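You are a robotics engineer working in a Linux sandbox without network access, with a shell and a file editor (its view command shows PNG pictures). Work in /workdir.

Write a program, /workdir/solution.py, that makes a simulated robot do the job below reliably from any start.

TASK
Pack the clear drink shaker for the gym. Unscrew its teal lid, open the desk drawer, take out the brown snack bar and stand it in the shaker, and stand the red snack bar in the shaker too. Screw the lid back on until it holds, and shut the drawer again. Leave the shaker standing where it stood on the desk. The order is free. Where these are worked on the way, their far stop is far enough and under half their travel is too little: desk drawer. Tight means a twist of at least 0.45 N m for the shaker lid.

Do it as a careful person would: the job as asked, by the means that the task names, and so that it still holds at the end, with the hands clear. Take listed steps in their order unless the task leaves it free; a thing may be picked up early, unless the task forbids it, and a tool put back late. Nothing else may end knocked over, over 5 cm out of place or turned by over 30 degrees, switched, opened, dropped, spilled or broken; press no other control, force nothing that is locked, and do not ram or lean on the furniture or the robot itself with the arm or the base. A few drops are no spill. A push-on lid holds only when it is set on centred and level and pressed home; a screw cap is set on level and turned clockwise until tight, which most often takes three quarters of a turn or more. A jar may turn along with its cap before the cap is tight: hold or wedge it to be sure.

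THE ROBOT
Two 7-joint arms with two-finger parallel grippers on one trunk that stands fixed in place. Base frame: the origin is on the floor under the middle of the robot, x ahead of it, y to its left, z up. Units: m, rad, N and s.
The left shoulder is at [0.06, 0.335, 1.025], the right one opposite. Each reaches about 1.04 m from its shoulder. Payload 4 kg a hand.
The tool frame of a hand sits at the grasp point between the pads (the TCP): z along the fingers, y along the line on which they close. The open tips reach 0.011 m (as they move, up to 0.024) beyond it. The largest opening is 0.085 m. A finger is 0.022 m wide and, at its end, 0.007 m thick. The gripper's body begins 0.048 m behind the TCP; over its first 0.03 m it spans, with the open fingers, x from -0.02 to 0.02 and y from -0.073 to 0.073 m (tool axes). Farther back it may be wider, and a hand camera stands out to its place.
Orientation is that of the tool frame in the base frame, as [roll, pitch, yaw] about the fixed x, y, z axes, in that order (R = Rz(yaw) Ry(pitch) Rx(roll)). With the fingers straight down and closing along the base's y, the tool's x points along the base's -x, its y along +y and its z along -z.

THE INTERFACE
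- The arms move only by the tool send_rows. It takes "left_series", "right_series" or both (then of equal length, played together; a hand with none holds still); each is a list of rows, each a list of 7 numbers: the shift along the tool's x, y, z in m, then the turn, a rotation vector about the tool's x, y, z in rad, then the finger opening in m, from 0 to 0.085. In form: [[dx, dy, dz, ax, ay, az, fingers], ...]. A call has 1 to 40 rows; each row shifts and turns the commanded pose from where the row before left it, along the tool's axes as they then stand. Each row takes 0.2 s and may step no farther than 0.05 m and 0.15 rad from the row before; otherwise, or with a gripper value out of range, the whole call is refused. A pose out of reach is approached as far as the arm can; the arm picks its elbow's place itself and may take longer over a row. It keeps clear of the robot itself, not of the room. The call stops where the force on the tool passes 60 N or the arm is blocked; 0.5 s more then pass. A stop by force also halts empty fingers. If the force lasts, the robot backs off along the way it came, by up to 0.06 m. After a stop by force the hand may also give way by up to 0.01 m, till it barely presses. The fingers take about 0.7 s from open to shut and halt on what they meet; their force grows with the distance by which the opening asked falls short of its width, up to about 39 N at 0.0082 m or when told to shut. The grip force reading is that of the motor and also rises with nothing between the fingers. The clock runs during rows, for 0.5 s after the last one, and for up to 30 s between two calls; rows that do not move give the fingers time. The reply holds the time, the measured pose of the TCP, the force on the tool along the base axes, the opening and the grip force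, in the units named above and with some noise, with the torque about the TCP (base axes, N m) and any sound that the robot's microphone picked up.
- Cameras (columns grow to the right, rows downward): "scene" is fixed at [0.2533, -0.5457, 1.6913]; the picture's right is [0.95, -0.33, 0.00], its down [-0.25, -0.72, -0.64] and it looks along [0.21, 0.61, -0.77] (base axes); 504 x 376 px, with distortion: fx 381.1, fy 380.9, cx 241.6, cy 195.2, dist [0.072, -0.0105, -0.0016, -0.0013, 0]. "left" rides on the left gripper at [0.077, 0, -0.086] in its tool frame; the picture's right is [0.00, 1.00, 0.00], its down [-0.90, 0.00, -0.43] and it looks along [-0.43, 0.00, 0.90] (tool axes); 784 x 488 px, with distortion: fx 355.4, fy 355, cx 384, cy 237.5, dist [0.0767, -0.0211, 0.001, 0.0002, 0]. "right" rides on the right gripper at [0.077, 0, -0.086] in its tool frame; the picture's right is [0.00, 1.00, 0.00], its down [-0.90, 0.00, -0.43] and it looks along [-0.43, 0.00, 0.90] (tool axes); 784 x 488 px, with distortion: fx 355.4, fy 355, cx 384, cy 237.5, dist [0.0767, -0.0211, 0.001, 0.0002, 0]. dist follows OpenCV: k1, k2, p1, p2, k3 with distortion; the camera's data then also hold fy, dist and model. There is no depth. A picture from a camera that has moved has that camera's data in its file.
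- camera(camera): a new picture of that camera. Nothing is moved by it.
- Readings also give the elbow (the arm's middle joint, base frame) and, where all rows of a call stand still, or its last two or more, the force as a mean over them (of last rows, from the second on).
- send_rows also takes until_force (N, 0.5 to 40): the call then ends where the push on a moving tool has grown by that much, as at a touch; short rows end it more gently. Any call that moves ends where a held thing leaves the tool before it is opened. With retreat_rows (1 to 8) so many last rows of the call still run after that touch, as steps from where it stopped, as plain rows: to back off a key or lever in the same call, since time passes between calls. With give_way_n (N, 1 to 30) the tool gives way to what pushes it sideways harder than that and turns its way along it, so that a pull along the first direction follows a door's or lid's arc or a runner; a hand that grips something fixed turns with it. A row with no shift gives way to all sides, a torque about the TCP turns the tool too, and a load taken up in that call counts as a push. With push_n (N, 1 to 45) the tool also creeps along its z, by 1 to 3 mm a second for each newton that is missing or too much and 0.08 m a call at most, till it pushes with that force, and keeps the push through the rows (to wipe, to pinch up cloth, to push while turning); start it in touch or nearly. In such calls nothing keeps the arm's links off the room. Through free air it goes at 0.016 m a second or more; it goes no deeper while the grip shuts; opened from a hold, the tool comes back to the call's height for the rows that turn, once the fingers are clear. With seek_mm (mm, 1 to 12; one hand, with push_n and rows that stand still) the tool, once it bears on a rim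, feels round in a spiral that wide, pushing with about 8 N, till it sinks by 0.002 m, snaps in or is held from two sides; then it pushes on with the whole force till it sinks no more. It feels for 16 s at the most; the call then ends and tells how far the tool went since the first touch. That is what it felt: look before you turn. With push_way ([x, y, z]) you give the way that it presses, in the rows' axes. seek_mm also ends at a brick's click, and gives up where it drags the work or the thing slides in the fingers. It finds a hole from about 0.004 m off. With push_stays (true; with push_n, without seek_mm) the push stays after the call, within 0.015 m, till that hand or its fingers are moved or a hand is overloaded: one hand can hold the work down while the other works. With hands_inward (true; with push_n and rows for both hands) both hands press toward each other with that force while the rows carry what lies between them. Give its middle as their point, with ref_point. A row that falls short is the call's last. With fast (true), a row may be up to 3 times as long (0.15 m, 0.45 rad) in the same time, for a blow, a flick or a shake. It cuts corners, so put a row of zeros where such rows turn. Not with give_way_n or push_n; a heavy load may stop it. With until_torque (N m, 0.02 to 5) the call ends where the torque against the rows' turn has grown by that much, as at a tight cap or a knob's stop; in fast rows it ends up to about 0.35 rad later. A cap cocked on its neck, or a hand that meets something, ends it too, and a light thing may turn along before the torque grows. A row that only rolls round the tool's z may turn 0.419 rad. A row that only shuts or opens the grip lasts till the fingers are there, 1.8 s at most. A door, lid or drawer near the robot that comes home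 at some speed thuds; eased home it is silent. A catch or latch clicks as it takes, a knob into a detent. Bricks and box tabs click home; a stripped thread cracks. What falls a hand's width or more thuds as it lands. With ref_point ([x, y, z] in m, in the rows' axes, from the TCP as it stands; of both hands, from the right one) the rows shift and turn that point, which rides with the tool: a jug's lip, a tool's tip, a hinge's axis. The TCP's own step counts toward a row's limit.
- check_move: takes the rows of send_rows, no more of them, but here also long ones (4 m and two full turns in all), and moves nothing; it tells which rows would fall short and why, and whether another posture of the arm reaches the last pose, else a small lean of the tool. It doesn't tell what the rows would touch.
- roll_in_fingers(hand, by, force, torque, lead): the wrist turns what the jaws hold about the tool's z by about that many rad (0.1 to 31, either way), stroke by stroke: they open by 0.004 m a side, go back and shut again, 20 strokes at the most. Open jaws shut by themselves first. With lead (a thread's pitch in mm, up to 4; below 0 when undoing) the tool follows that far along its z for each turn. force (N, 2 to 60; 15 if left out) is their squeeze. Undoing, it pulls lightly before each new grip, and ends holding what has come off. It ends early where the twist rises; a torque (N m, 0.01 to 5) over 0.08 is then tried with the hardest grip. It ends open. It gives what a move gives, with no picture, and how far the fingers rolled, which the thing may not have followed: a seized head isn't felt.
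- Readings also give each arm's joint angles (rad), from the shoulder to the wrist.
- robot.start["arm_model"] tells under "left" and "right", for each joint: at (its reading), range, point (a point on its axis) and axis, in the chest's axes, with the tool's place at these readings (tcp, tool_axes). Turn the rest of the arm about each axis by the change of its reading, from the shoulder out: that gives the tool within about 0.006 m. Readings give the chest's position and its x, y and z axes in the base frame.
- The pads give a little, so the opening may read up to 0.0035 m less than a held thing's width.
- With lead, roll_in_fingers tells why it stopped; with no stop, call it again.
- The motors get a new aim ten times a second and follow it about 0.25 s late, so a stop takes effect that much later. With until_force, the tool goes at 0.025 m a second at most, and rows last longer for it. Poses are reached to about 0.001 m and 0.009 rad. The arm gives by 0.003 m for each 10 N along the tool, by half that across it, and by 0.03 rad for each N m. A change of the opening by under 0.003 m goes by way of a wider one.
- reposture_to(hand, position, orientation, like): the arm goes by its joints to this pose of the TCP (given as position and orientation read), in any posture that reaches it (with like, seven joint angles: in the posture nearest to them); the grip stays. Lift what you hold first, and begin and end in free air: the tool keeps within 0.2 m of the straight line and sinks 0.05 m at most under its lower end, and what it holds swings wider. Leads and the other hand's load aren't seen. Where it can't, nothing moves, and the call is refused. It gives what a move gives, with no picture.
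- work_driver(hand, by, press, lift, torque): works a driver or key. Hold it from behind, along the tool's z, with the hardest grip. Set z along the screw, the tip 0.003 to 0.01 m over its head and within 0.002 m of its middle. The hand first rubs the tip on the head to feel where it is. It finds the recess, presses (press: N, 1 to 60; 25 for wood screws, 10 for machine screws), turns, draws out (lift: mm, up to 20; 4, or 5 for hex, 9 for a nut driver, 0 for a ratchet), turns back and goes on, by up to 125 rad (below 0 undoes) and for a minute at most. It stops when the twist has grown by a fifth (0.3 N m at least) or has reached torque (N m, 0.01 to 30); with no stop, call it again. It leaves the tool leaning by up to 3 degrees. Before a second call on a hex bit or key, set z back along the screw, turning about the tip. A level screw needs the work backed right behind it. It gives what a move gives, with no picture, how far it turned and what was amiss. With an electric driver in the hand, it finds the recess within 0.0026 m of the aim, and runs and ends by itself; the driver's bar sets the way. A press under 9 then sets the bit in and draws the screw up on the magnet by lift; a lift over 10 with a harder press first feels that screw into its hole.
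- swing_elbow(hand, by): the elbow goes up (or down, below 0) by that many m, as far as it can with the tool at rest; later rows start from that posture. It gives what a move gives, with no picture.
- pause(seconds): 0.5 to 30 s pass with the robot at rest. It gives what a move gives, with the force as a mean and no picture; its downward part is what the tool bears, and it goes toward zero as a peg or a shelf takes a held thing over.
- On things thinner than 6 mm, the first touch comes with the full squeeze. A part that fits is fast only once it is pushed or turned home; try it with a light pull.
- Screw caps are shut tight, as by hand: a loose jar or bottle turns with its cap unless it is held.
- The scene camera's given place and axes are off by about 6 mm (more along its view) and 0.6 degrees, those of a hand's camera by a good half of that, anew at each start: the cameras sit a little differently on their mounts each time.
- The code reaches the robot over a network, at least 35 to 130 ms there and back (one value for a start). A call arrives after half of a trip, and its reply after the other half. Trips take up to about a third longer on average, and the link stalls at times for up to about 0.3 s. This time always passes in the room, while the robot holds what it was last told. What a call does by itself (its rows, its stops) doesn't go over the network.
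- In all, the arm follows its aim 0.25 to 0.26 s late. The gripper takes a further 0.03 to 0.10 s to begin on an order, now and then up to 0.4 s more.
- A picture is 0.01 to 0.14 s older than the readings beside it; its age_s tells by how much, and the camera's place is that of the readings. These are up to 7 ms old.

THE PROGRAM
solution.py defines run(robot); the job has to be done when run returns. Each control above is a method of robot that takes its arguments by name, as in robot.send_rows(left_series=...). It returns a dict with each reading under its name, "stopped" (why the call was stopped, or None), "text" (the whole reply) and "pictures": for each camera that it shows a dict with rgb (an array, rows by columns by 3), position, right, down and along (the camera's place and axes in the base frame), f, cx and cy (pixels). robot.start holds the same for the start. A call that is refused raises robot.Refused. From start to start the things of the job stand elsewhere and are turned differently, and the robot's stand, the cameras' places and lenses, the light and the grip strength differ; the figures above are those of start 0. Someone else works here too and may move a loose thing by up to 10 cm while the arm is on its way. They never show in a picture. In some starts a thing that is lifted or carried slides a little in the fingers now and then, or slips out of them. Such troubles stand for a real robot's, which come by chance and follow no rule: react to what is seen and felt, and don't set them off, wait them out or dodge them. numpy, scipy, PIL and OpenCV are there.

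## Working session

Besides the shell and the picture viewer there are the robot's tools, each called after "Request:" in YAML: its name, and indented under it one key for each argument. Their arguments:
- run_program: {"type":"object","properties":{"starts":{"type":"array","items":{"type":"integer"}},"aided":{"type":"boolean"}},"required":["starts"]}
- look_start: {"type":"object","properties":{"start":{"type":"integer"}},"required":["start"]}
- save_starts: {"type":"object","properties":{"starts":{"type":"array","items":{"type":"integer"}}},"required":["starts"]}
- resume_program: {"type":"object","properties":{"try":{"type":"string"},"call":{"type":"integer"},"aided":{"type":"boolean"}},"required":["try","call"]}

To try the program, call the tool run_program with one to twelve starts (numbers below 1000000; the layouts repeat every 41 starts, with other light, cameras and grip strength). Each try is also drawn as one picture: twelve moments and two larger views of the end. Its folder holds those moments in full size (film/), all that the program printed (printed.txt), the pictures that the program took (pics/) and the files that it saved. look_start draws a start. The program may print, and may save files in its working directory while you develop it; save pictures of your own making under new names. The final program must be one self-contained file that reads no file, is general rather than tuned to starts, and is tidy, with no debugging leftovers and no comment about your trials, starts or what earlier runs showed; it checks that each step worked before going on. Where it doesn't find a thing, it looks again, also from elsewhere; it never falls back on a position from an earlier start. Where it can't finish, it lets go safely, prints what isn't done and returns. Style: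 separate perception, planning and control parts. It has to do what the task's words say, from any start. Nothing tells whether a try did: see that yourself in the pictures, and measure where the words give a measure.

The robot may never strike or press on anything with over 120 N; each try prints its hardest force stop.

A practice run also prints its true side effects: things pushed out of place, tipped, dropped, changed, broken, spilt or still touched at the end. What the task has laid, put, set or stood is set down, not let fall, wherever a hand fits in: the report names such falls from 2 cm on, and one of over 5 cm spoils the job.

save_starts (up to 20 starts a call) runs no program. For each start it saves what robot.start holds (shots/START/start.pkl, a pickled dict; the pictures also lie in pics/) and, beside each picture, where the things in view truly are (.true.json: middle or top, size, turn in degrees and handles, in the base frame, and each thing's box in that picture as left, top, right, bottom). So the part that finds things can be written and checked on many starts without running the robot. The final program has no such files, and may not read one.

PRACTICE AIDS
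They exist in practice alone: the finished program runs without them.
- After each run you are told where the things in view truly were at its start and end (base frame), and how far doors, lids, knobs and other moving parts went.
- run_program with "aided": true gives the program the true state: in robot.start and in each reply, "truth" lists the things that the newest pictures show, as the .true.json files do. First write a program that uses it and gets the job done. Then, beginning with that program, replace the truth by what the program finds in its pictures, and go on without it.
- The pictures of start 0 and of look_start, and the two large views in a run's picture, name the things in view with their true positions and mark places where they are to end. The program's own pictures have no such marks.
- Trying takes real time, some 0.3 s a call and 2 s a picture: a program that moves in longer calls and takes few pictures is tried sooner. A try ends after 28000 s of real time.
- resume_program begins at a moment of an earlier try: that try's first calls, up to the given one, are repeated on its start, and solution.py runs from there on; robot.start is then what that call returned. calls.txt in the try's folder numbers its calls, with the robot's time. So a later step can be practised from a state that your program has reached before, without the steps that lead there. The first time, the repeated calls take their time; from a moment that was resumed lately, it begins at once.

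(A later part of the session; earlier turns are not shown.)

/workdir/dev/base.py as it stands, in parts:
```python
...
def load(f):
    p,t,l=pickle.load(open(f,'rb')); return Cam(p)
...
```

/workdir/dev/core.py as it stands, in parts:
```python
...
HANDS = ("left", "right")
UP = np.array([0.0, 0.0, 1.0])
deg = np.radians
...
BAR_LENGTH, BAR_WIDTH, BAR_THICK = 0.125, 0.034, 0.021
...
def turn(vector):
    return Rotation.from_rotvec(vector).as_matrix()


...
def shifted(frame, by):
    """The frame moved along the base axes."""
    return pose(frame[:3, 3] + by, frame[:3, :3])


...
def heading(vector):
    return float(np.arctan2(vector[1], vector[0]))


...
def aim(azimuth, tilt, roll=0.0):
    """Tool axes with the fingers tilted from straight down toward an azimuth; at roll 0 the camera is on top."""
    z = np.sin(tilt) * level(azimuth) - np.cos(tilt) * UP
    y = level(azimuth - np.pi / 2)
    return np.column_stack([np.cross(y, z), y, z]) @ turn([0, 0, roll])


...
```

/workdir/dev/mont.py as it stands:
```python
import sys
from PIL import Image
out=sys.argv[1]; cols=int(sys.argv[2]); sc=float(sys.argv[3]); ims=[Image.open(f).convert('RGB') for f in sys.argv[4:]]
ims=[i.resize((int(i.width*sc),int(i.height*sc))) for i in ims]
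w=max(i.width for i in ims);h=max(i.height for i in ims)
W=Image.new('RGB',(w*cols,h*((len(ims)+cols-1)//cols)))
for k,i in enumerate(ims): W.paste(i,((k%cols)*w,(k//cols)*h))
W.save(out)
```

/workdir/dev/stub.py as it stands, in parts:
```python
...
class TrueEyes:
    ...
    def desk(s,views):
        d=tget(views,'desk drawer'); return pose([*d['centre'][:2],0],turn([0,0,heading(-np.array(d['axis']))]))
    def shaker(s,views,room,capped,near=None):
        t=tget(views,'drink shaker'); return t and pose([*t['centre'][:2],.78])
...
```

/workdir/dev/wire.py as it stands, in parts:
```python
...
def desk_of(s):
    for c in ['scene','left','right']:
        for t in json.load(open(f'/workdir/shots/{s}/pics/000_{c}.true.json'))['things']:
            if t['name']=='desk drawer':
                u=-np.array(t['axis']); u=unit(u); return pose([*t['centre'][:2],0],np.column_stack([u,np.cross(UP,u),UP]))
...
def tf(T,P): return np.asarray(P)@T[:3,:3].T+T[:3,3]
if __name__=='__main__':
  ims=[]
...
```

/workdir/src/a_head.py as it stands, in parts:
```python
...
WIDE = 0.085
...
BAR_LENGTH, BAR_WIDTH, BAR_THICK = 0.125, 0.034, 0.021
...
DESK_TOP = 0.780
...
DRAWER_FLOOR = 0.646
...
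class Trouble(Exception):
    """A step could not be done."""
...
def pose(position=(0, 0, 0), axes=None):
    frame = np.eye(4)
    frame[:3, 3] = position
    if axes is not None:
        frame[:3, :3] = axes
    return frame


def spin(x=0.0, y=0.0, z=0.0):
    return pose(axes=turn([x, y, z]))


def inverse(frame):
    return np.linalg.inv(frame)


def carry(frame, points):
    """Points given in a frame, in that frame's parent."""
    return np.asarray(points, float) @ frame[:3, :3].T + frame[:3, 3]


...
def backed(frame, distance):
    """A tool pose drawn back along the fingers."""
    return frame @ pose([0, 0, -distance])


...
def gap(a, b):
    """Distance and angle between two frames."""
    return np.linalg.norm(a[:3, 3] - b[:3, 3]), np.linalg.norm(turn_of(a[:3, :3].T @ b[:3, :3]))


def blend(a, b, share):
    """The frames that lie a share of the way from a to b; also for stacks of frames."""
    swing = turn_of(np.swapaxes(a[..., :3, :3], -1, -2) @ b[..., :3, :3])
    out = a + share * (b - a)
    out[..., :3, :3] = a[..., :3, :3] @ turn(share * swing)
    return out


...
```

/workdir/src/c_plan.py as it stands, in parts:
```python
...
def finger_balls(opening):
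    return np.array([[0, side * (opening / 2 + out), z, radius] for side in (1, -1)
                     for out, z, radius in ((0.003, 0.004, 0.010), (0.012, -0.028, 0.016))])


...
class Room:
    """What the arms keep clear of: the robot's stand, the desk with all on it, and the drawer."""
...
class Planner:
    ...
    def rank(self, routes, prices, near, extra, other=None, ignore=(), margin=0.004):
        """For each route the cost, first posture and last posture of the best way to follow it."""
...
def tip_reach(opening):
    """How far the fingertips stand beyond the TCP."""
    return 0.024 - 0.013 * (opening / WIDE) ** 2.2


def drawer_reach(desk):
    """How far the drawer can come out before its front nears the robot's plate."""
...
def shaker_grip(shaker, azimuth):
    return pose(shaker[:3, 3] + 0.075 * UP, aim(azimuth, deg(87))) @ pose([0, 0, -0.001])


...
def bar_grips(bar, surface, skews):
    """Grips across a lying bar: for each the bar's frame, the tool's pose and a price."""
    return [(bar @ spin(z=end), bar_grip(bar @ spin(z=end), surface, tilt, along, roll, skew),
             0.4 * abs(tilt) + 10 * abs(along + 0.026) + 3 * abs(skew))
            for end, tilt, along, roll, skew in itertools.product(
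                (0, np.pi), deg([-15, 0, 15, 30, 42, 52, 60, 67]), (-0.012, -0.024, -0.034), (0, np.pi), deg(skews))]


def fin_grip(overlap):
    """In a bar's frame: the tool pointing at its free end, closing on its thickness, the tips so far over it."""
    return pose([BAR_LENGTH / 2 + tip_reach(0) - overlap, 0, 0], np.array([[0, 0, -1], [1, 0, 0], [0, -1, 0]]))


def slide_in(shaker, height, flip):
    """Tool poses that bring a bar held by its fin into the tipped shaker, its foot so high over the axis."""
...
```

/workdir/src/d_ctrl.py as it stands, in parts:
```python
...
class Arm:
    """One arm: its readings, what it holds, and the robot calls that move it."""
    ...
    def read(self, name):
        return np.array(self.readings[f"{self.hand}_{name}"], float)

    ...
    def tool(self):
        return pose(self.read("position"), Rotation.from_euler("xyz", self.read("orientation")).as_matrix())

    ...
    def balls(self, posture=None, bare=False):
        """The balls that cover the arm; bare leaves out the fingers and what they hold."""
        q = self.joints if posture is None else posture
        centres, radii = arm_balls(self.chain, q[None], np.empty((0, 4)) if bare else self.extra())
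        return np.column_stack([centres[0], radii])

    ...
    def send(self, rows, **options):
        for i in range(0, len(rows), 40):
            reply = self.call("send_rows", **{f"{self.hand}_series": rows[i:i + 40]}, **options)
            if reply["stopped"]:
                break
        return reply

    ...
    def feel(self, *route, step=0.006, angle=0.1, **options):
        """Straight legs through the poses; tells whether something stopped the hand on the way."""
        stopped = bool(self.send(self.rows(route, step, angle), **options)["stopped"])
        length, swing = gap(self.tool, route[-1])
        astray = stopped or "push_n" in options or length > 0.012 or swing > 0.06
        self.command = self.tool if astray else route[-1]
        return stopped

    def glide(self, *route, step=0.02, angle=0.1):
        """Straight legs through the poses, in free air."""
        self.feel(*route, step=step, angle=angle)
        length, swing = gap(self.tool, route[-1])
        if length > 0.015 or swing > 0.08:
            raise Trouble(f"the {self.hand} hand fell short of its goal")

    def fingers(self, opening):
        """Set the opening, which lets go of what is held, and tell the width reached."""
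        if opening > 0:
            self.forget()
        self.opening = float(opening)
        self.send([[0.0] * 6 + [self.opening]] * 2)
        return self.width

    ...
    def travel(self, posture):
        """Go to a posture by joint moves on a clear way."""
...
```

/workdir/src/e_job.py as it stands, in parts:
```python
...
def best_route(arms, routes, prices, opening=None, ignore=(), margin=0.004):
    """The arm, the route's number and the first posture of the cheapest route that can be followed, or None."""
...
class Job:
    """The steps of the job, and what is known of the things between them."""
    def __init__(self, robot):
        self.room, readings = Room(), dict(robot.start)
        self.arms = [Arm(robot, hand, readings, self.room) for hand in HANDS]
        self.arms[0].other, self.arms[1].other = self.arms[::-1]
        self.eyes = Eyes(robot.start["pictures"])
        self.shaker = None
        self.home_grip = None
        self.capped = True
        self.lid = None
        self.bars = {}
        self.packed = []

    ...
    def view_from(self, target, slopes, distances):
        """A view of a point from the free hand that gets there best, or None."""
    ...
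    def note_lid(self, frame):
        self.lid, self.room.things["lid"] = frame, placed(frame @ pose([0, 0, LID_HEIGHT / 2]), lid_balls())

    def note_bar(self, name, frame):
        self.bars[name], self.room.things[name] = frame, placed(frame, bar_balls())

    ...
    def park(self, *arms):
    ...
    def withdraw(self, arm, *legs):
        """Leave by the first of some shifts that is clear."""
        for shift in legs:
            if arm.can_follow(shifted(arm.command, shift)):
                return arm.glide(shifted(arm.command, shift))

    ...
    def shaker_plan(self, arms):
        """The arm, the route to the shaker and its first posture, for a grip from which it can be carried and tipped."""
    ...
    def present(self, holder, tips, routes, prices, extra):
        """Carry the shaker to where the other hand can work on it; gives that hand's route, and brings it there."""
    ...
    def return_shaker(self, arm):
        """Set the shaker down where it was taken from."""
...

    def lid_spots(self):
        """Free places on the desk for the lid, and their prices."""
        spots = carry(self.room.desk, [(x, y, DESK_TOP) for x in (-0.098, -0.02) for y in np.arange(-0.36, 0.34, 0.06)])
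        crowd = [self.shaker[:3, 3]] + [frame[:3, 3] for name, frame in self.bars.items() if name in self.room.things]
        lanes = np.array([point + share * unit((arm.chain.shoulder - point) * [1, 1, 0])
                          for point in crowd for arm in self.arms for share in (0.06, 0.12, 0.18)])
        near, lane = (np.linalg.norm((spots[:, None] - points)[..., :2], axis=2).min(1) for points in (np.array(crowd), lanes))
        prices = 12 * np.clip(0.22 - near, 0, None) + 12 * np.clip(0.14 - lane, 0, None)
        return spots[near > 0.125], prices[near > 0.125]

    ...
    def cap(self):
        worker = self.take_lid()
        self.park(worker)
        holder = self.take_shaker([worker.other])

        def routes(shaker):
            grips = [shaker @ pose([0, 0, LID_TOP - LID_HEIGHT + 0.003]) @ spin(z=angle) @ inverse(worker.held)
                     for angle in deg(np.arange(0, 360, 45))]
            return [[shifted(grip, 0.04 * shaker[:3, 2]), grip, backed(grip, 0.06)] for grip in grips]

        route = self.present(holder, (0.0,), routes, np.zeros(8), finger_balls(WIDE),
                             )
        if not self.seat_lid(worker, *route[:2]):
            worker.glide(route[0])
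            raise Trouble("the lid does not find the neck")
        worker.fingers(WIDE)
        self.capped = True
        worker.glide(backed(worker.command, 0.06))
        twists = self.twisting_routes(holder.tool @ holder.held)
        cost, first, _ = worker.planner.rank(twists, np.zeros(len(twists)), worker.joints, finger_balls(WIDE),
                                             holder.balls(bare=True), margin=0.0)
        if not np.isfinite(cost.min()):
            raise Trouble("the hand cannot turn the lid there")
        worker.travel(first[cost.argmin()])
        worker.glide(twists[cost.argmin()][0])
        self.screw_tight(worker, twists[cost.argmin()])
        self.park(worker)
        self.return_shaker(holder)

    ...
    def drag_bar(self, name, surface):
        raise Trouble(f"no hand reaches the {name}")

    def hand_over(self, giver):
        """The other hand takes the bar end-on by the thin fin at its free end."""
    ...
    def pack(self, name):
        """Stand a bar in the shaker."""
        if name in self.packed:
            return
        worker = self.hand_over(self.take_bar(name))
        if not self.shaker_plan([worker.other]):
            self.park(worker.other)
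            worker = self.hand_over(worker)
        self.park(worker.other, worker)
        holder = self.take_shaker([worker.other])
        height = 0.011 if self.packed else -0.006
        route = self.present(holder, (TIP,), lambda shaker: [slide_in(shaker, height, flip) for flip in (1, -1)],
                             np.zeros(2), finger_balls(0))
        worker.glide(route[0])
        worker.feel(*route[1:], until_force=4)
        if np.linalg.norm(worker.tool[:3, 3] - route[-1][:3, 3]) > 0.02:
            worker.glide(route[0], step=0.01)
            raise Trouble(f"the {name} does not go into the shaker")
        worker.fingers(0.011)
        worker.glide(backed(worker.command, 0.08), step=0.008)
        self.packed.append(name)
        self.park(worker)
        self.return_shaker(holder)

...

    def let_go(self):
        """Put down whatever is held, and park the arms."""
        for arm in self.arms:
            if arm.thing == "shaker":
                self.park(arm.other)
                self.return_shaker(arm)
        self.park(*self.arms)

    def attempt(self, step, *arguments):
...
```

```bash
cd /workdir && df -h . | tail -1 && cat > dev/hook.py <<'E'

import pickle, time, builtins, sys, traceback
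_log=open('log.txt','a')
def print(*a,**k): builtins.print(*a,file=_log,flush=True)
np.set_printoptions(precision=4, suppress=True, linewidth=200)
LAST={'truth':None,'n':0,'t':time.process_time()}
TNAME={'red bar':'snack bar','brown bar':'snack bar','shaker':'drink shaker','lid':'shaker lid'}
def where(n=2):
    names=[f.name for f in traceback.extract_stack()[:-n] if hasattr(Job,f.name) and f.name not in('run','attempt','view','__init__')]
    return '/'.join(names[-2:])
def mm(v): return '('+' '.join('%.1f'%(1000*x) for x in np.ravel(v))+')'
_call=Arm.call
def call(self,name,**k):
    LAST['n']+=1; dt=time.process_time()-LAST['t']
    if dt>6: print('   cpu %.0f s'%dt,where())
    real=getattr(self.robot,name)
    class R:
        Refused=self.robot.Refused
    def spy(**kk):
        r=real(**kk); LAST['truth']=r.get('truth'); LAST['reply']=r; return r
    rb=self.robot; self.robot=R; setattr(R,name,spy)
    try: r=_call(self,name,**k)
    except Trouble as t: print(LAST['n'],'!!',where(),t,'|',(LAST['reply'].get('stopped') or '')[:150]); raise
    finally: self.robot=rb; LAST['t']=time.process_time()
    h=self.hand; snd=[x for x in r['text'].split('\n') if x.lower().startswith(('sound','heard','micro'))]
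    rows=k.get(h+'_series'); still=rows and not np.any(np.array(rows)[:,:6])
    F=np.linalg.norm(self.read('force'))
    if r['stopped'] or snd or F>12 or (still and rows[0][6]==0) or VERBOSE and name!='camera' or 'until_torque' in k:
        print(LAST['n'],h[0],where(),mm(self.tool[:3,3]),'F',self.read('force'),'Mz %.2f'%(self.read('wrist_torque')@self.tool[:3,2]),'w %.1f'%(1000*self.width),(r['stopped'] or '').replace('stopped in row','row').replace('the force on the tool','F')[:70],*snd)
    for a in (self,self.other):
        if a.thing and LAST['truth']:
            mid=(a.tool@a.held)@np.array([0,0,{'shaker':.084,'lid':.01}.get(a.thing,0),1])
            c=[t for t in LAST['truth'] if t['name']==TNAME[a.thing]]
            if c:
                t=min(c,key=lambda t:np.linalg.norm(t['centre']-mid[:3])); e=a.tool[:3,:3].T@(t['centre']-mid[:3]); key=(a.hand,a.thing,a.held.tobytes())
                if np.linalg.norm(e)<.08 and (key not in LAST or np.linalg.norm(LAST[key]-e)>.0025):
                    print(LAST['n'],'  ','SLID' if key in LAST else 'held',a.hand[0],a.thing,mm(e),'tilt',t['tilt'],where()); LAST[key]=e
    return r
Arm.call=call
_picture=Arm.picture
def picture(self,camera=None):
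    p=_picture(self,camera); f='v%03d_%s_%s'%(LAST['n'],camera or self.hand,where().replace('/','-'))
    cv2.imwrite(f+'.png',p['rgb'][:,:,::-1])
    j=LAST['job']
    pickle.dump(dict(picture={k:v for k,v in p.items() if k!='rgb'},truth=LAST['truth'],tool=self.tool,width=self.width,other=self.other.balls(),own=self.balls(),thing=self.thing,held=self.held,
        other_tool=self.other.tool,other_thing=self.other.thing,other_held=self.other.held,desk=j.room.desk,pulled=j.room.pulled,capped=j.capped,packed=list(j.packed)),open(f+'.pkl','wb'))
    return p
Arm.picture=picture
_attempt=Job.attempt
def attempt(self,step,*a):
    LAST['job']=self; print('==',step.__name__,*a,'call',LAST['n'],'t',self.arms[0].readings['clock'])
    ok=_attempt(self,step,*a)
    if not ok and STOP: raise SystemExit
    return ok
Job.attempt=attempt
VERBOSE=False; STOP=True
_run=run
def run(robot):
    try: _run(robot)
    except SystemExit: pass
    except Exception: print(traceback.format_exc())
E
cat > build <<'E'
#!/bin/bash
# build [stub] [extra files] : development build of solution.py
cd /workdir
if [ "$1" = final ]; then cat src/a_head.py src/b_see.py src/c_plan.py src/d_ctrl.py src/e_job.py > solution.py; exit; fi
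cat src/a_head.py $(ls src/b_see.py 2>/dev/null) src/c_plan.py src/d_ctrl.py src/e_job.py > dev/core.py
cat dev/core.py dev/hook.py $(for f in "$@"; do echo dev/$f.py; done) > solution.py
python -m py_compile solution.py
E
chmod +x build; ./build stub; grep -n "Refused" -r runs/012_start0/printed.txt | head -2
```

```text
/dev/vda        252G  1.8G   80G   3% /
```

Request:
run_program:
  starts: [0]
  aided: true

```text
start 0: the program ran to its end; ended at 610 s after 295 calls; force stops 0; side effects: snack bar is still touched; picture: runs/013_start0/film.png
truly, at the start (base frame, m): drink shaker middle [0.837, 0.203, 0.864], turned 36.0 degrees; desk drawer middle [0.795, 0.059, 0.661], slid to 0.0 (shut 0.0, open 0.3); snack bar middle [0.667, 0.094, 0.79], turned 70.0 degrees
truly, at the end (base frame, m): drink shaker middle [0.839, 0.206, 0.864], turned 36.0 degrees; desk drawer middle [0.495, 0.059, 0.661], slid to 0.3 (shut 0.0, open 0.3); snack bar middle [0.421, -0.488, 1.065], turned 26.0 degrees; snack bar middle [0.84, 0.205, 0.839], turned 93.0 degrees
truly, parts that move: desk drawer slides from 0 (shut) to 300 (open) mm: 0 at the start, 0 to 300 on the way, 300 at the end; laptop lid turns from 0 (shut) to 125 (open) degrees: -0 at the start, -0 to -0 on the way, -0 at the end
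```

```bash
cd /workdir && cut -c1-200 runs/013_start0/log.txt
```

```text
== survey call 0 t 0.0
== open_drawer call 13 t 11.4
19 l open_drawer/slide_drawer (604.0 -185.4 665.8) F [-0.3  0.3  0.8] Mz 0.01 w 27.5 row 11 (left hand): F changed by as much as was asked; the commanded p
21 l open_drawer/slide_drawer (598.9 -184.8 670.1) F [ 1.2 -0.5  2.1] Mz 0.06 w 11.9 
35 r open_drawer/slide_drawer (521.5 -41.0 725.7) F [2.8 0.7 0.6] Mz 0.06 w 26.1 
37 r open_drawer/slide_drawer (346.9 -41.2 725.7) F [ 1.1 -0.4  0.2] Mz 0.00 w 26.1 row 14 (right hand): F changed by as much as was asked; the commanded 
== uncap call 39 t 65.5
51 r uncap/take_shaker (835.2 202.2 855.3) F [ 0.5  0.  -1.3] Mz 0.05 w 79.8 
52    held r shaker (0.4 0.2 -0.2) tilt 0 uncap/take_shaker
61 l unscrew/grip_lid (661.4 283.9 995.3) F [0.4 0.  1.9] Mz 0.01 w 75.6 
66 l unscrew/grip_lid (661.6 283.3 997.1) F [ 0.8  0.  -0.1] Mz 0.03 w 75.4 
69 l uncap/unscrew (661.4 282.6 999.4) F [ 0.5  0.7 -0.6] Mz 0.01 w 75.4 row 6 (left hand): F changed by as much as was asked; the commanded po
77 l lay_lid_aside/grip_lid (658.8 283.2 1001.2) F [-1.3  1.3  1. ] Mz 0.03 w 74.5 
78    held l lid (0.7 -0.2 -0.7) tilt 0 uncap/lay_lid_aside
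80 l uncap/lay_lid_aside (691.6 -180.1 801.7) F [0.9 0.1 1.3] Mz 0.01 w 74.5 row 13 (left hand): F changed by as much as was asked; the commanded p
87 r uncap/return_shaker (836.4 203.7 855.0) F [ 0.3 -0.5  0.6] Mz 0.03 w 79.8 row 13 (right hand): F changed by as much as was asked; the commanded 
== pack red bar call 90 t 188.3
104 r pack/take_bar (656.3 65.0 807.2) F [ 0.5 -0.2 -1.1] Mz -0.00 w 33.6 
105    held r red bar (0.1 0.5 0.2) tilt 0 take_bar/lift_bar
114 l pack/hand_over (742.5 50.8 949.9) F [-0.7 -0.5 -0.3] Mz 0.03 w 20.1 
117 l pack/hand_over (740.8 55.0 950.0) F [0.1 0.2 0.4] Mz -0.05 w 19.9 
120 l pack/hand_over (739.0 61.4 948.6) F [-1.1  3.2  0. ] Mz 0.04 w 2.7 
121    held l red bar (0.2 1.0 0.5) tilt 45 pack/hand_over
139 r pack/take_shaker (836.5 204.9 855.1) F [-0.6 -0.1 -0.4] Mz 0.02 w 81.3 
140    held r shaker (0.2 -0.3 0.5) tilt 0 pack/take_shaker
150 r pack/return_shaker (837.0 205.4 855.3) F [-0.6  0.3  1. ] Mz 0.04 w 81.3 row 13 (right hand): F changed by as much as was asked; the commanded 
== pack brown bar call 153 t 316.2
170 l pack/take_bar (611.0 -181.9 671.2) F [-0.6  0.2  0.5] Mz -0.02 w 33.2 
171    held l brown bar (2.5 -0.5 3.1) tilt 0 take_bar/lift_bar
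186 r pack/hand_over (582.2 -46.7 968.1) F [-0.5 -0.7  0. ] Mz -0.03 w 20.8 
189 r pack/hand_over (580.7 -51.2 969.5) F [-0.2 -0.2 -0.2] Mz -0.05 w 20.7 
192 r pack/hand_over (579.1 -56.0 972.0) F [-0.4  0.8  0. ] Mz 0.00 w 20.7 
195 r pack/hand_over (578.3 -61.8 973.3) F [-2.1 -2.9  0.1] Mz -0.04 w 2.9 
196    held r brown bar (0.4 -0.7 0.2) tilt 49 pack/hand_over
214 l pack/take_shaker (837.8 206.2 854.9) F [ 0.9 -0.3 -0.1] Mz 0.01 w 78.7 
215    held l shaker (-0.3 0.2 0.9) tilt 0 pack/take_shaker
220 r pack (682.7 -66.1 962.0) F [-0.1  0.4 -0.3] Mz -0.02 w 2.9 row 26 (right hand): F changed by as much as was asked; the commanded 
Trouble: the brown bar does not go into the shaker.
225 l let_go/return_shaker (838.6 205.9 855.0) F [0.  0.1 0.1] Mz 0.04 w 78.7 row 12 (left hand): F changed by as much as was asked; the commanded p
Trouble: the brown bar is not to be seen.
Trouble: the brown bar is not to be seen.
```

View /workdir/runs/013_start0/film.png

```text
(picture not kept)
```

```bash
cd /workdir && sed -n '143,147p;215,222p' runs/013_start0/calls.txt | cut -c1-100; ls runs/013_start0 | grep png | tr '\n' ' '
```

```text
143 286.0 s send_rows
144 293.5 s send_rows
145 294.7 s send_rows
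146 297.3 s send_rows
147 299.5 s reposture_to
215 430.2 s send_rows
216 436.8 s send_rows
217 439.5 s reposture_to
218 442.6 s reposture_to
219 443.4 s send_rows
220 450.1 s send_rows
221 453.6 s send_rows
222 456.8 s reposture_to
film.png v005_scene_survey-overview.png v006_left_survey-overview.png v007_right_survey-overview.png v008_scene_search_desk-overview.png v009_left_search_desk-overview.png v010_right_search_desk-overview.png v011_scene_search_desk-overview.png v012_left_search_desk-overview.png v013_right_search_desk-overview.png v045_right_take_shaker-close_in.png v047_right_take_shaker-close_in.png v050_right_uncap-take_shaker.png v094_scene_search_desk-overview.png v095_left_search_desk-overview.png v096_right_search_desk-overview.png v101_right_take_bar-close_in.png v133_right_take_shaker-close_in.png v135_right_take_shaker-close_in.png v138_right_pack-take_shaker.png v158_right_search_drawer-view_from.png v167_left_take_bar-close_in.png v208_left_take_shaker-close_in.png v210_left_take_shaker-close_in.png v213_left_pack-take_shaker.png v234_left_search_drawer-view_from.png v238_left_search_drawer-view_from.png v241_left_search_drawer-view_from.png v244_left_search_drawer-view_from.png v248_scene_search_desk-overview.png v249_left_search_desk-overview.png v250_right_search_desk-overview.png v254_left_search_desk-view_from.png v257_left_search_desk-view_from.png v260_left_search_desk-view_from.png v267_left_search_drawer-view_from.png v269_left_search_drawer-view_from.png v272_left_search_drawer-view_from.png v275_left_search_drawer-view_from.png v279_scene_search_desk-overview.png v280_left_search_desk-overview.png v281_right_search_desk-overview.png v285_left_search_desk-view_from.png v288_left_search_desk-view_from.png v291_left_search_desk-view_from.png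 
```

```bash
cd /workdir && cat > dev/x1.py <<'E'

def bare(robot):
    if 'arm_model' not in robot.start: robot.start['arm_model']=pickle.load(open('/workdir/shots/0/start.pkl','rb'))['arm_model']
    robot.start.setdefault('pictures',{})
    j=LAST['job']=Job(robot); return (j,*j.arms)
def things(*names): return [(t['name'],t['centre'],t['yaw'],t['tilt']) for t in LAST['truth'] if t['name'] in names]
E
cat > dev/x2.py <<'E'
def run(robot):
    j,L,R=bare(robot); L.opening=R.opening=0.
    R.picture(); L.picture(); print(things('snack bar','drink shaker')); print(L.tool,R.tool)
    R.feel(backed(R.tool,-.03),step=.003,until_force=10); R.picture(); L.picture(); print(things('snack bar','drink shaker'))
E
./build stub x1 x2
```

```text
(no output)
```

Request:
resume_program:
  try: "013_start0"
  call: 220
  aided: true

```text
start 0: the program ran to its end; ended at 447 s after 5 calls; force stops 0; side effects: shaker tipped; shaker was pushed out of place; snack bar is still touched; shaker is still touched; picture: runs/014_start0/film.png
truly, at the start (base frame, m): drink shaker middle [0.837, 0.203, 0.864], turned 36.0 degrees; desk drawer middle [0.795, 0.059, 0.661], slid to 0.0 (shut 0.0, open 0.3); snack bar middle [0.667, 0.094, 0.79], turned 70.0 degrees
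truly, at the end (base frame, m): drink shaker middle [0.736, -0.006, 0.902], turned -14.0 degrees; desk drawer middle [0.495, 0.059, 0.661], slid to 0.3 (shut 0.0, open 0.3); snack bar middle [0.739, -0.001, 0.913], turned 48.0 degrees; snack bar middle [0.738, -0.007, 0.871], turned -132.0 degrees; shaker lid middle [0.694, -0.181, 0.79], turned -65.0 degrees; laptop lid middle [1.106, -0.093, 0.795], turned to -0.0 degrees (shut 0.0, open 125.0); laptop middle [1.106, -0.093, 0.786], turned 0.0 degrees; notebook middle [0.5, 0.2, 0.652], turned 90.0 degrees; pen middle [0.48, -0.212, 0.651], turned 10.0 degrees; laptop charger cord middle [1.148, 0.005, 0.795]
truly, parts that move: desk drawer slides from 0 (shut) to 300 (open) mm: 0 at the start, 0 to 300 on the way, 300 at the end; laptop lid turns from 0 (shut) to 125 (open) degrees: -0 at the start, -0 to -0 on the way, -0 at the end; desk lamp switch slides from 0 (shut) to 4 (open) mm: -0 at the start, -0 to -0 on the way, -0 at the end
```

```bash
cd /workdir && cut -c1-300 runs/014_start0/log.txt; python dev/mont.py pics/m.png 2 0.8 runs/014_start0/v*.png
```

```text
[('drink shaker', [0.736, -0.007, 0.903], -14.0, 58), ('snack bar', [0.721, -0.021, 0.929], 48.0, 30), ('snack bar', [0.738, -0.007, 0.872], -132.0, 148)]
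[[-0.5216 -0.376   0.7658  0.7408]
 [-0.6663 -0.3811 -0.6409 -0.0004]
 [ 0.5329 -0.8446 -0.0518  0.8984]
 [ 0.      0.      0.      1.    ]] [[ 0.7478 -0.3315  0.5752  0.6816]
 [-0.6639 -0.3773  0.6457 -0.066 ]
 [ 0.003  -0.8647 -0.5023  0.9618]
 [ 0.      0.      0.      1.    ]]
[('drink shaker', [0.736, -0.006, 0.902], -14.0, 58), ('snack bar', [0.739, -0.001, 0.913], 48.0, 30), ('snack bar', [0.738, -0.007, 0.871], -132.0, 148)]
```

View /workdir/pics/m.png

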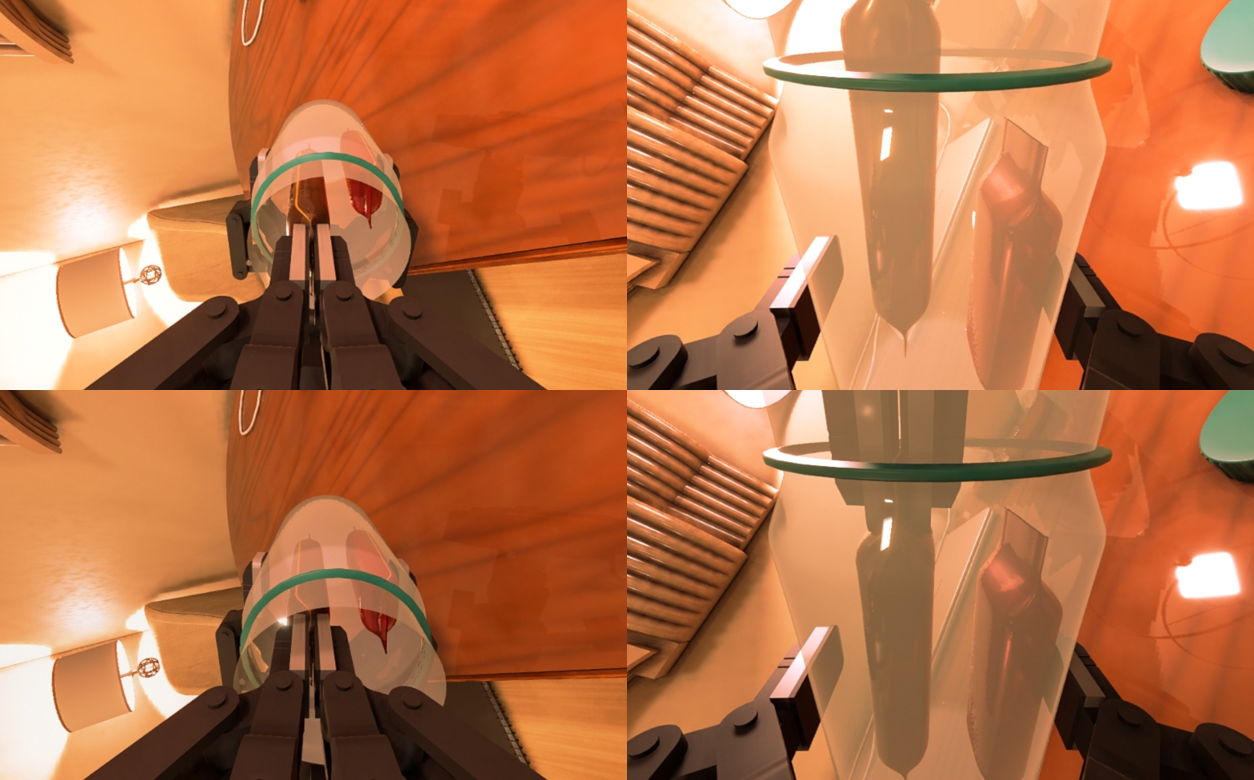

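```bash
cd /workdir && cat > dev/x2.py <<'E'
def run(robot):
    j,L,R=bare(robot); L.opening=R.opening=0.
    S=L.tool@inverse(shaker_grip(pose(),0)); rt=min([slide_in(S,.011,f) for f in (1,-1)],key=lambda r:gap(r[0],R.tool)[1]); print(gap(rt[0],R.tool))
    R.glide(rt[1],step=.006)
    for s in np.linspace(.4,1.1,15):
        R.feel(blend(rt[1],rt[2],s)); R.send([[0.]*7]*4); print('%.2f'%s,mm((inverse(S)@R.tool)[:3,3]),R.tool[:3,:3].T@R.read('force'),R.tool[:3,:3].T@L.read('force'))
E
./build stub x1 x2
```

```text
(no output)
```

Request:
resume_program:
  try: "013_start0"
  call: 219
  aided: true

```text
start 0: the program ran to its end; ended at 474 s after 31 calls; force stops 0; side effects: shaker tipped; shaker was pushed out of place; snack bar is still touched; shaker is still touched; picture: runs/015_start0/film.png
truly, at the start (base frame, m): drink shaker middle [0.837, 0.203, 0.864], turned 36.0 degrees; desk drawer middle [0.795, 0.059, 0.661], slid to 0.0 (shut 0.0, open 0.3); snack bar middle [0.667, 0.094, 0.79], turned 70.0 degrees
truly, at the end (base frame, m): drink shaker middle [0.736, -0.007, 0.904], turned -14.0 degrees; desk drawer middle [0.495, 0.059, 0.661], slid to 0.3 (shut 0.0, open 0.3); snack bar middle [0.74, -0.004, 0.903], turned 48.0 degrees; snack bar middle [0.737, -0.006, 0.873], turned -131.0 degrees; shaker lid middle [0.694, -0.181, 0.79], turned -65.0 degrees; laptop lid middle [1.106, -0.093, 0.795], turned to -0.0 degrees (shut 0.0, open 125.0); laptop middle [1.106, -0.093, 0.786], turned 0.0 degrees; pen middle [0.48, -0.212, 0.651], turned 10.0 degrees; notebook middle [0.5, 0.2, 0.652], turned 90.0 degrees; laptop charger cord middle [1.148, 0.005, 0.795]
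truly, parts that move: desk drawer slides from 0 (shut) to 300 (open) mm: 0 at the start, 0 to 300 on the way, 300 at the end; laptop lid turns from 0 (shut) to 125 (open) degrees: -0 at the start, -0 to -0 on the way, -0 at the end; desk lamp switch slides from 0 (shut) to 4 (open) mm: -0 at the start, -0 to -0 on the way, -0 at the end
```

```bash
cd /workdir && grep -v '^[0-9]* r ' runs/015_start0/log.txt | cut -c1-200
```

```text
(np.float64(0.0018758725463300138), np.float64(0.00739506039163274))
0.40 (0.2 4.2 205.5) [-0.3661  0.5259  0.0968] [0.1029 1.4634 1.6333]
0.45 (0.1 4.8 201.7) [ 0.0226 -1.5138 -0.5898] [0.4777 2.702  1.5267]
0.50 (0.2 4.9 198.0) [-0.3855 -1.5041 -0.2216] [-0.7276  2.9585  1.6727]
0.55 (0.7 4.9 194.5) [ 1.121  -1.616  -1.3791] [-0.5511  2.2482  1.8846]
0.60 (0.3 4.9 190.2) [ 0.2398 -2.9082 -2.7377] [0.4473 3.9345 2.9715]
0.65 (-0.8 5.8 186.1) [-0.5522 -2.9145 -2.9276] [0.5143 4.3205 3.1063]
0.70 (-1.3 6.0 181.8) [-1.1379 -3.0881 -1.8517] [2.9186 4.0002 3.8808]
0.75 (-1.3 5.9 178.1) [-1.4951 -4.115  -2.4741] [1.2389 5.7238 3.894 ]
0.80 (-0.1 6.2 174.6) [-0.6943 -5.074  -2.813 ] [0.5903 6.2042 4.2696]
0.85 (0.3 6.1 171.5) [-0.6868 -5.8839 -3.4159] [0.4398 6.6635 4.6812]
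0.90 (0.6 5.1 167.4) [-1.2783 -5.1782 -3.4543] [1.4465 7.8073 5.7213]
0.95 (0.9 -1.3 161.0) [ 0.0085 -0.2439  0.0204] [0.7113 1.1573 0.7967]
1.00 (0.6 -1.5 157.1) [0.156  0.4649 0.5912] [0.2146 0.4881 0.3545]
1.05 (0.6 -1.8 152.2) [-0.3065  0.291  -0.3023] [0.9992 1.168  0.7728]
1.10 (1.3 -2.6 148.3) [ 0.601   1.2876 -0.0304] [-0.2114  1.9332  1.0527]
```

```bash
cd /workdir && cat > dev/x2.py <<'E'
def run(robot):
    j,L,R=bare(robot); L.opening=R.opening=0.
    S=L.tool@inverse(shaker_grip(pose(),0)); rt=min([slide_in(S,.011,f) for f in (1,-1)],key=lambda r:gap(r[0],R.tool)[1])
    R.glide(rt[1],step=.006)
    for s in (.3,.5,.7,.85,1.0,.85,.7,.5):
        R.feel(blend(rt[1],rt[2],s),step=.004); R.send([[0.]*7]*10); F=S[:3,:3].T@R.read('force'); M=S[:3,:3].T@R.read('wrist_torque')
        print('%.2f'%s,mm((inverse(S)@R.tool)[:3,3]),F.round(1),M.round(2),[(mm(carry(inverse(S),t[1])),t[3]) for t in things('snack bar')])
        if s==.85: L.picture()
E
./build stub x1 x2
```

```text
(no output)
```

Request:
resume_program:
  try: "013_start0"
  call: 219
  aided: true

```text
start 0: the program ran to its end; ended at 474 s after 19 calls; force stops 0; side effects: shaker tipped; shaker was pushed out of place; snack bar is still touched; shaker is still touched; picture: runs/016_start0/film.png
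truly, at the start (base frame, m): drink shaker middle [0.837, 0.203, 0.864], turned 36.0 degrees; desk drawer middle [0.795, 0.059, 0.661], slid to 0.0 (shut 0.0, open 0.3); snack bar middle [0.667, 0.094, 0.79], turned 70.0 degrees
truly, at the end (base frame, m): drink shaker middle [0.736, -0.007, 0.905], turned -14.0 degrees; desk drawer middle [0.495, 0.059, 0.661], slid to 0.3 (shut 0.0, open 0.3); snack bar middle [0.714, -0.033, 0.935], turned 48.0 degrees; snack bar middle [0.735, -0.004, 0.874], turned -131.0 degrees; shaker lid middle [0.694, -0.181, 0.79], turned -65.0 degrees; laptop lid middle [1.106, -0.093, 0.795], turned to -0.0 degrees (shut 0.0, open 125.0); laptop middle [1.106, -0.093, 0.786], turned 0.0 degrees; pen middle [0.48, -0.212, 0.651], turned 10.0 degrees; notebook middle [0.5, 0.2, 0.652], turned 90.0 degrees; laptop charger cord middle [1.148, 0.005, 0.795]
truly, parts that move: desk drawer slides from 0 (shut) to 300 (open) mm: 0 at the start, 0 to 300 on the way, 300 at the end; laptop lid turns from 0 (shut) to 125 (open) degrees: -0 at the start, -0 to -0 on the way, -0 at the end
```

```bash
cd /workdir && grep -v '^[0-9]* r ' runs/016_start0/log.txt | cut -c1-200
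```

```text
0.30 (0.4 5.7 214.0) [ 0.3  0.3 -0.9] [-0.02  0.02 -0.03] [('(0.4 7.0 144.9)', 32), ('(-2.3 -4.5 58.5)', 142)]
0.50 (0.6 4.5 197.7) [-0.2  1.5  0.8] [ 0.21 -0.06  0.04] [('(1.2 7.9 128.7)', 30), ('(-1.6 -4.8 59.2)', 145)]
0.70 (-1.4 6.0 182.4) [-1.2  3.   2. ] [0.37 0.13 0.01] [('(-1.5 11.7 113.4)', 28), ('(-0.9 -6.1 59.3)', 147)]
0.85 (0.5 6.4 170.0) [-0.2  6.2  3.8] [0.64 0.06 0.02] [('(-0.2 14.7 101.1)', 26), ('(-0.9 -6.9 58.7)', 147)]
1.00 (0.9 -1.4 156.5) [ 0.3 -0.7 -0.1] [-0.03  0.02 -0.04] [('(0.5 1.8 87.9)', 31), ('(-2.0 -24.9 66.5)', 148)]
0.85 (0.1 0.1 168.8) [ 0.2  0.1 -0.3] [-0.02 -0.01 -0.  ] [('(-0.2 3.3 100.5)', 31), ('(-2.0 -24.9 66.5)', 148)]
0.70 (0.1 2.4 180.7) [-0.7 -0.8 -0.6] [-0.01  0.04 -0.  ] [('(-0.7 5.5 112.0)', 31), ('(-2.0 -24.9 66.5)', 148)]
0.50 (1.1 4.7 197.8) [ 0.1 -0.2  0.2] [-0.03  0.02 -0.03] [('(0.5 7.5 129.3)', 31), ('(-2.0 -24.9 66.5)', 148)]
```

```bash
cd /workdir && python - <<'E'
p=open('src/c_plan.py').read()
p=p.replace('''def fin_grip(overlap):''','''def drag_routes(bar, surface, way):
    """Ways to set the shut fingertips on a bar and draw it along, with their prices."""
    routes, prices = [], []
    for along, slant, tilt, roll, length, swing in itertools.product(
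            (-0.036, 0.0, 0.036), deg([0, 25, -25, 50, -50]), deg([30, 45, 55, 62, 68]), (0, np.pi), (0.03, 0.06), (0,)):
        axes = aim(heading(-way) + slant, tilt, roll)
        tip = tip_reach(0) * axes[:, 2] - 0.011 * np.sign(axes[2, 0]) * axes[:, 0]
        touch = pose([*carry(bar, [along, 0, 0])[:2], surface + BAR_THICK] - tip, axes)
        above, end = shifted(touch, 0.006 * UP), shifted(touch, length * way)
        routes.append([backed(above, 0.1), above, touch, end, shifted(backed(end, 0.05), 0.005 * UP)])
        prices.append(0.3 * tilt + 0.3 * abs(slant) - 10 * length)
    return routes, prices


def fin_grip(overlap):''')
open('src/c_plan.py','w').write(p)
E
./build stub; cat > dev/t3.py <<'E'
import sys,pickle,json,time; sys.path.insert(0,'/workdir/dev')
from core import *
from wire import desk_of
class Fake:
    def __init__(s,k): s.start=pickle.load(open(f'/workdir/shots/{k}/start.pkl','rb'))
def world(k):
    room=Room(); r=Fake(k); arms=[Arm(r,h,dict(r.start),room) for h in HANDS]; room.desk=desk_of(k); room.pulled=drawer_reach(room.desk); return room,arms
def red(k):
    for c in ('scene','left','right'):
        for t in json.load(open(f'/workdir/shots/{k}/pics/000_{c}.true.json'))['things']:
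            if t['name']=='snack bar' and t['centre'][2]>.75: return pose(t['centre'],turn([0,0,deg(t['yaw'])]))
if __name__=='__main__':
  for k,b in ((10,(.129,-.188,-126)),(20,(.068,-.134,90)),(5,None),(18,None)):
    room,arms=world(k); D=room.desk
    B=red(k) if b is None else D@pose([b[0]-room.pulled,b[1],.6565],turn([0,0,deg(b[2])])); sf=.78 if b is None else .646
    L=inverse(D)@B; print(k,D[:2,3],round(heading(D[:3,0]),2),room.pulled,'bar',L[:2,3].round(3),round(np.degrees(heading(L[:3,0]))))
    for a in arms:
        routes,pr=drag_routes(B,sf,-D[:3,0]); t=time.time()
        for m in (.003,-.003):
            c,f,l=a.planner.rank(routes,pr,a.joints,finger_balls(0),margin=m); j=c.argmin(); print('  ',a.hand,m,np.isfinite(c).sum(),np.unravel_index(j,(3,5,5,2,2)).__repr__().replace('np.int64',''),c[j].round(2),round(time.time()-t,1))
        for sk in (45,55):
            g=bar_grips(B,sf,(sk,-sk)); c,f,l=a.planner.rank([[backed(x[1],.08),x[1]] for x in g],[x[2] for x in g],a.joints,finger_balls(.085),margin=.003); print('   skew',sk,np.isfinite(c).sum(),np.unravel_index(c.argmin(),(2,8,3,2,2)).__repr__().replace('np.int64',''))
E
python dev/t3.py
```

```text
10 [0.662 0.25 ] 0.79 0.21 bar [-0.081 -0.188] -126
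   left 0.003 0 ((0), (0), (0), (0), (0)) inf 0.5
   left -0.003 0 ((0), (0), (0), (0), (0)) inf 1.0
   skew 45 0 ((0), (0), (0), (0), (0))
   skew 55 0 ((0), (0), (0), (0), (0))
   right 0.003 0 ((0), (0), (0), (0), (0)) inf 0.7
   right -0.003 0 ((0), (0), (0), (0), (0)) inf 1.2
   skew 45 0 ((0), (0), (0), (0), (0))
   skew 55 0 ((0), (0), (0), (0), (0))
20 [0.591 0.603] 0.79 0.23600000000000002 bar [-0.168 -0.134] 90
   left 0.003 3 ((0), (0), (1), (0), (0)) 1.63 0.7
   left -0.003 14 ((0), (0), (1), (0), (0)) 1.63 1.6
   skew 45 0 ((0), (0), (0), (0), (0))
   skew 55 0 ((0), (0), (0), (0), (0))
   right 0.003 3 ((0), (0), (1), (0), (0)) 1.59 0.9
   right -0.003 21 ((0), (0), (1), (0), (0)) 1.59 2.2
   skew 45 0 ((0), (0), (0), (0), (0))
   skew 55 0 ((0), (0), (0), (0), (0))
5 [0.895 0.059] -0.0 0.3 bar [0.107 0.102] -63
   left 0.003 70 ((0), (0), (1), (0), (1)) 0.35 1.1
   left -0.003 70 ((0), (0), (1), (0), (1)) 0.35 2.3
   skew 45 10 ((0), (5), (1), (0), (0))
   skew 55 12 ((0), (5), (1), (0), (0))
   right 0.003 0 ((0), (0), (0), (0), (0)) inf 0.2
   right -0.003 0 ((0), (0), (0), (0), (0)) inf 0.4
   skew 45 0 ((0), (0), (0), (0), (0))
   skew 55 0 ((0), (0), (0), (0), (0))
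18 [0.845 0.009] -0.0 0.3 bar [0.15  0.064] -83
   left 0.003 48 ((0), (0), (2), (0), (1)) 0.45 0.9
   left -0.003 48 ((0), (0), (2), (0), (1)) 0.45 1.8
   skew 45 4 ((0), (6), (1), (0), (0))
   skew 55 6 ((0), (5), (1), (0), (0))
   right 0.003 10 ((2), (1), (3), (0), (1)) 1.11 0.5
   right -0.003 10 ((2), (1), (3), (0), (1)) 1.11 1.0
   skew 45 0 ((0), (0), (0), (0), (0))
   skew 55 0 ((0), (0), (0), (0), (0))
```

```bash
cd /workdir && python - <<'E'
p=open('src/e_job.py').read()
p=p.replace('''        raise Trouble(f"no hand reaches the {name}")

''','''        """Draw a bar that no grip reaches toward the robot, under the shut fingertips."""
        routes, prices = drag_routes(self.bars[name], surface, -self.room.desk[:3, 0])
        choice = best_route(self.arms, routes, prices, 0.0, (name,), -0.002)
        if choice is None:
            raise Trouble(f"no hand reaches the {name}")
        arm, number, posture = choice
        before, above, touch, end, after = routes[number]
        arm.fingers(0)
        arm.travel(posture)
        arm.glide(before, backed(above, 0.03))
        if not arm.feel(above, until_force=4):
            arm.feel(shifted(touch, -0.008 * UP), step=0.003, until_force=3)
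            arm.feel(shifted(arm.command, end[:3, 3] - touch[:3, 3]), step=0.004, push_n=5,
                     push_way=(arm.command[:3, :3].T @ -UP).tolist())
            arm.glide(shifted(arm.command, 0.006 * UP))
        arm.glide(backed(arm.command, 0.05))
        self.withdraw(arm, -0.05 * arm.command[:3, 2])

''')
p=p.replace('''        self.home_grip = None
''','''        self.home_grip = None
        self.tipper = None
''')
p=p.replace('''        if not self.shaker_plan([worker.other]):
            self.park(worker.other)
            worker = self.hand_over(worker)
''','''        if worker is self.tipper or not self.shaker_plan([worker.other]):
            self.park(worker.other)
            worker = self.hand_over(worker)
''')
p=p.replace('''        worker.feel(*route[1:], until_force=4)
''','''        if not worker.feel(route[1], until_force=6):
            worker.feel(route[2], until_force=12)
''')
p=p.replace('''        self.packed.append(name)
''','''        self.packed.append(name)
        self.tipper = holder
''')
p=p.replace('''        route = self.present(holder, (0.0,), routes, np.zeros(8), finger_balls(WIDE),
                             )
''','''        route = self.present(holder, (0.0,), routes, np.zeros(8), finger_balls(WIDE))
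''')
p=p.replace('''    def let_go(self):
        """Put down whatever is held, and park the arms."""
        for arm in self.arms:
            if arm.thing == "shaker":
                self.park(arm.other)
                self.return_shaker(arm)
        self.park(*self.arms)
''','''    def put_down(self, arm):
        """Lay the lid or a bar on a free place of the desk."""
        name = arm.thing
        leans = [(0.0, 0.0)] if name == "lid" else itertools.product((0.0, 0.45, -0.45), (0.0, np.pi))
        frames, prices = [], []
        for (spot, price), (pitch, flip), yaw in itertools.product(zip(*self.free_spots()), leans, deg(np.arange(0, 360, 45))):
            height = 0.0 if name == "lid" else max(BAR_THICK, BAR_LENGTH * abs(np.sin(pitch))) / 2
            frames.append(pose(spot + height * UP) @ spin(z=yaw) @ spin(y=pitch) @ spin(x=flip))
            prices.append(price + 4 * abs(pitch))
        routes = [[shifted(down, 0.05 * UP), down, backed(down, 0.05)] for down in np.array(frames) @ inverse(arm.held)]
        choice = best_route([arm], routes, prices, arm.width, margin=0.002)
        if choice is None:
            raise Trouble(f"there is no place to lay the {name}")
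        _, number, posture = choice
        arm.travel(posture)
        arm.feel(shifted(routes[number][1], -0.01 * UP), step=0.004, until_force=3)
        arm.fingers(min(WIDE, arm.width + 0.02))
        if name == "lid":
            self.note_lid(frames[number])
        else:
            self.note_bar(name, frames[number])
        arm.glide(backed(arm.command, 0.05), step=0.01)

    def let_go(self):
        """Put down whatever is held, and park the arms."""
        for arm in self.arms:
            if arm.thing == "shaker":
                self.park(arm.other)
                self.return_shaker(arm)
        for arm in self.arms:
            if arm.thing is not None:
                self.park(arm.other)
                self.put_down(arm)
        self.park(*self.arms)
''')
p=p.replace("lid_spots","free_spots").replace('"""Free places on the desk for the lid, and their prices."""','"""Free places on the desk, and their prices."""')
p=p.replace('''        crowd = [self.shaker[:3, 3]] + [frame[:3, 3] for name, frame in self.bars.items() if name in self.room.things]
''','''        crowd = [self.shaker[:3, 3]] + [balls[:, :3].mean(0) for balls in self.room.things.values()
                                        if balls[0, 2] > DESK_TOP]
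''').replace("np.arange(-0.36, 0.34, 0.06)","np.arange(-0.42, 0.34, 0.06)")
open('src/e_job.py','w').write(p)
h=open('dev/hook.py').read()
h=h.replace(".replace('the force on the tool','F')[:70]",".replace('the force on the tool','F').replace(' hand)',')').split(' changed by')[0][:70]")
h=h.replace("    LAST['job']=self;","""    LAST['job']=self
    if step.__name__=='uncap':
        self.view_from(carry(self.room.desk,[-.15,-.05,DRAWER_FLOOR]),(28,34),(.33,.4)); Di=inverse(self.room.desk)
        print('DRAWER',round(self.room.pulled,3),[(t['name'],(carry(Di,t['centre'])[:2]+[self.room.pulled,0]).round(3).tolist(),round(t['yaw']-np.degrees(heading(self.room.desk[:3,0])))) for t in LAST['truth'] if t['centre'][2]<.7 and 'yaw' in t])
    pass;""")
open('dev/hook.py','w').write(h)
E
cat > dev/sm <<'E'
#!/bin/bash
# summary of the logs of one run number
for d in /workdir/runs/$1_start*; do echo "## $(basename $d)"; grep -E "^(Trouble|Not done|All done|Traceback|[A-Za-z]*Error|  File|DRAWER)|SLID|!!|cpu|sound|Sound|MOVED|ERR" $d/log.txt | cut -c1-${2:-190}; done
E
chmod +x dev/sm; ./build stub
```

```text
(no output)
```

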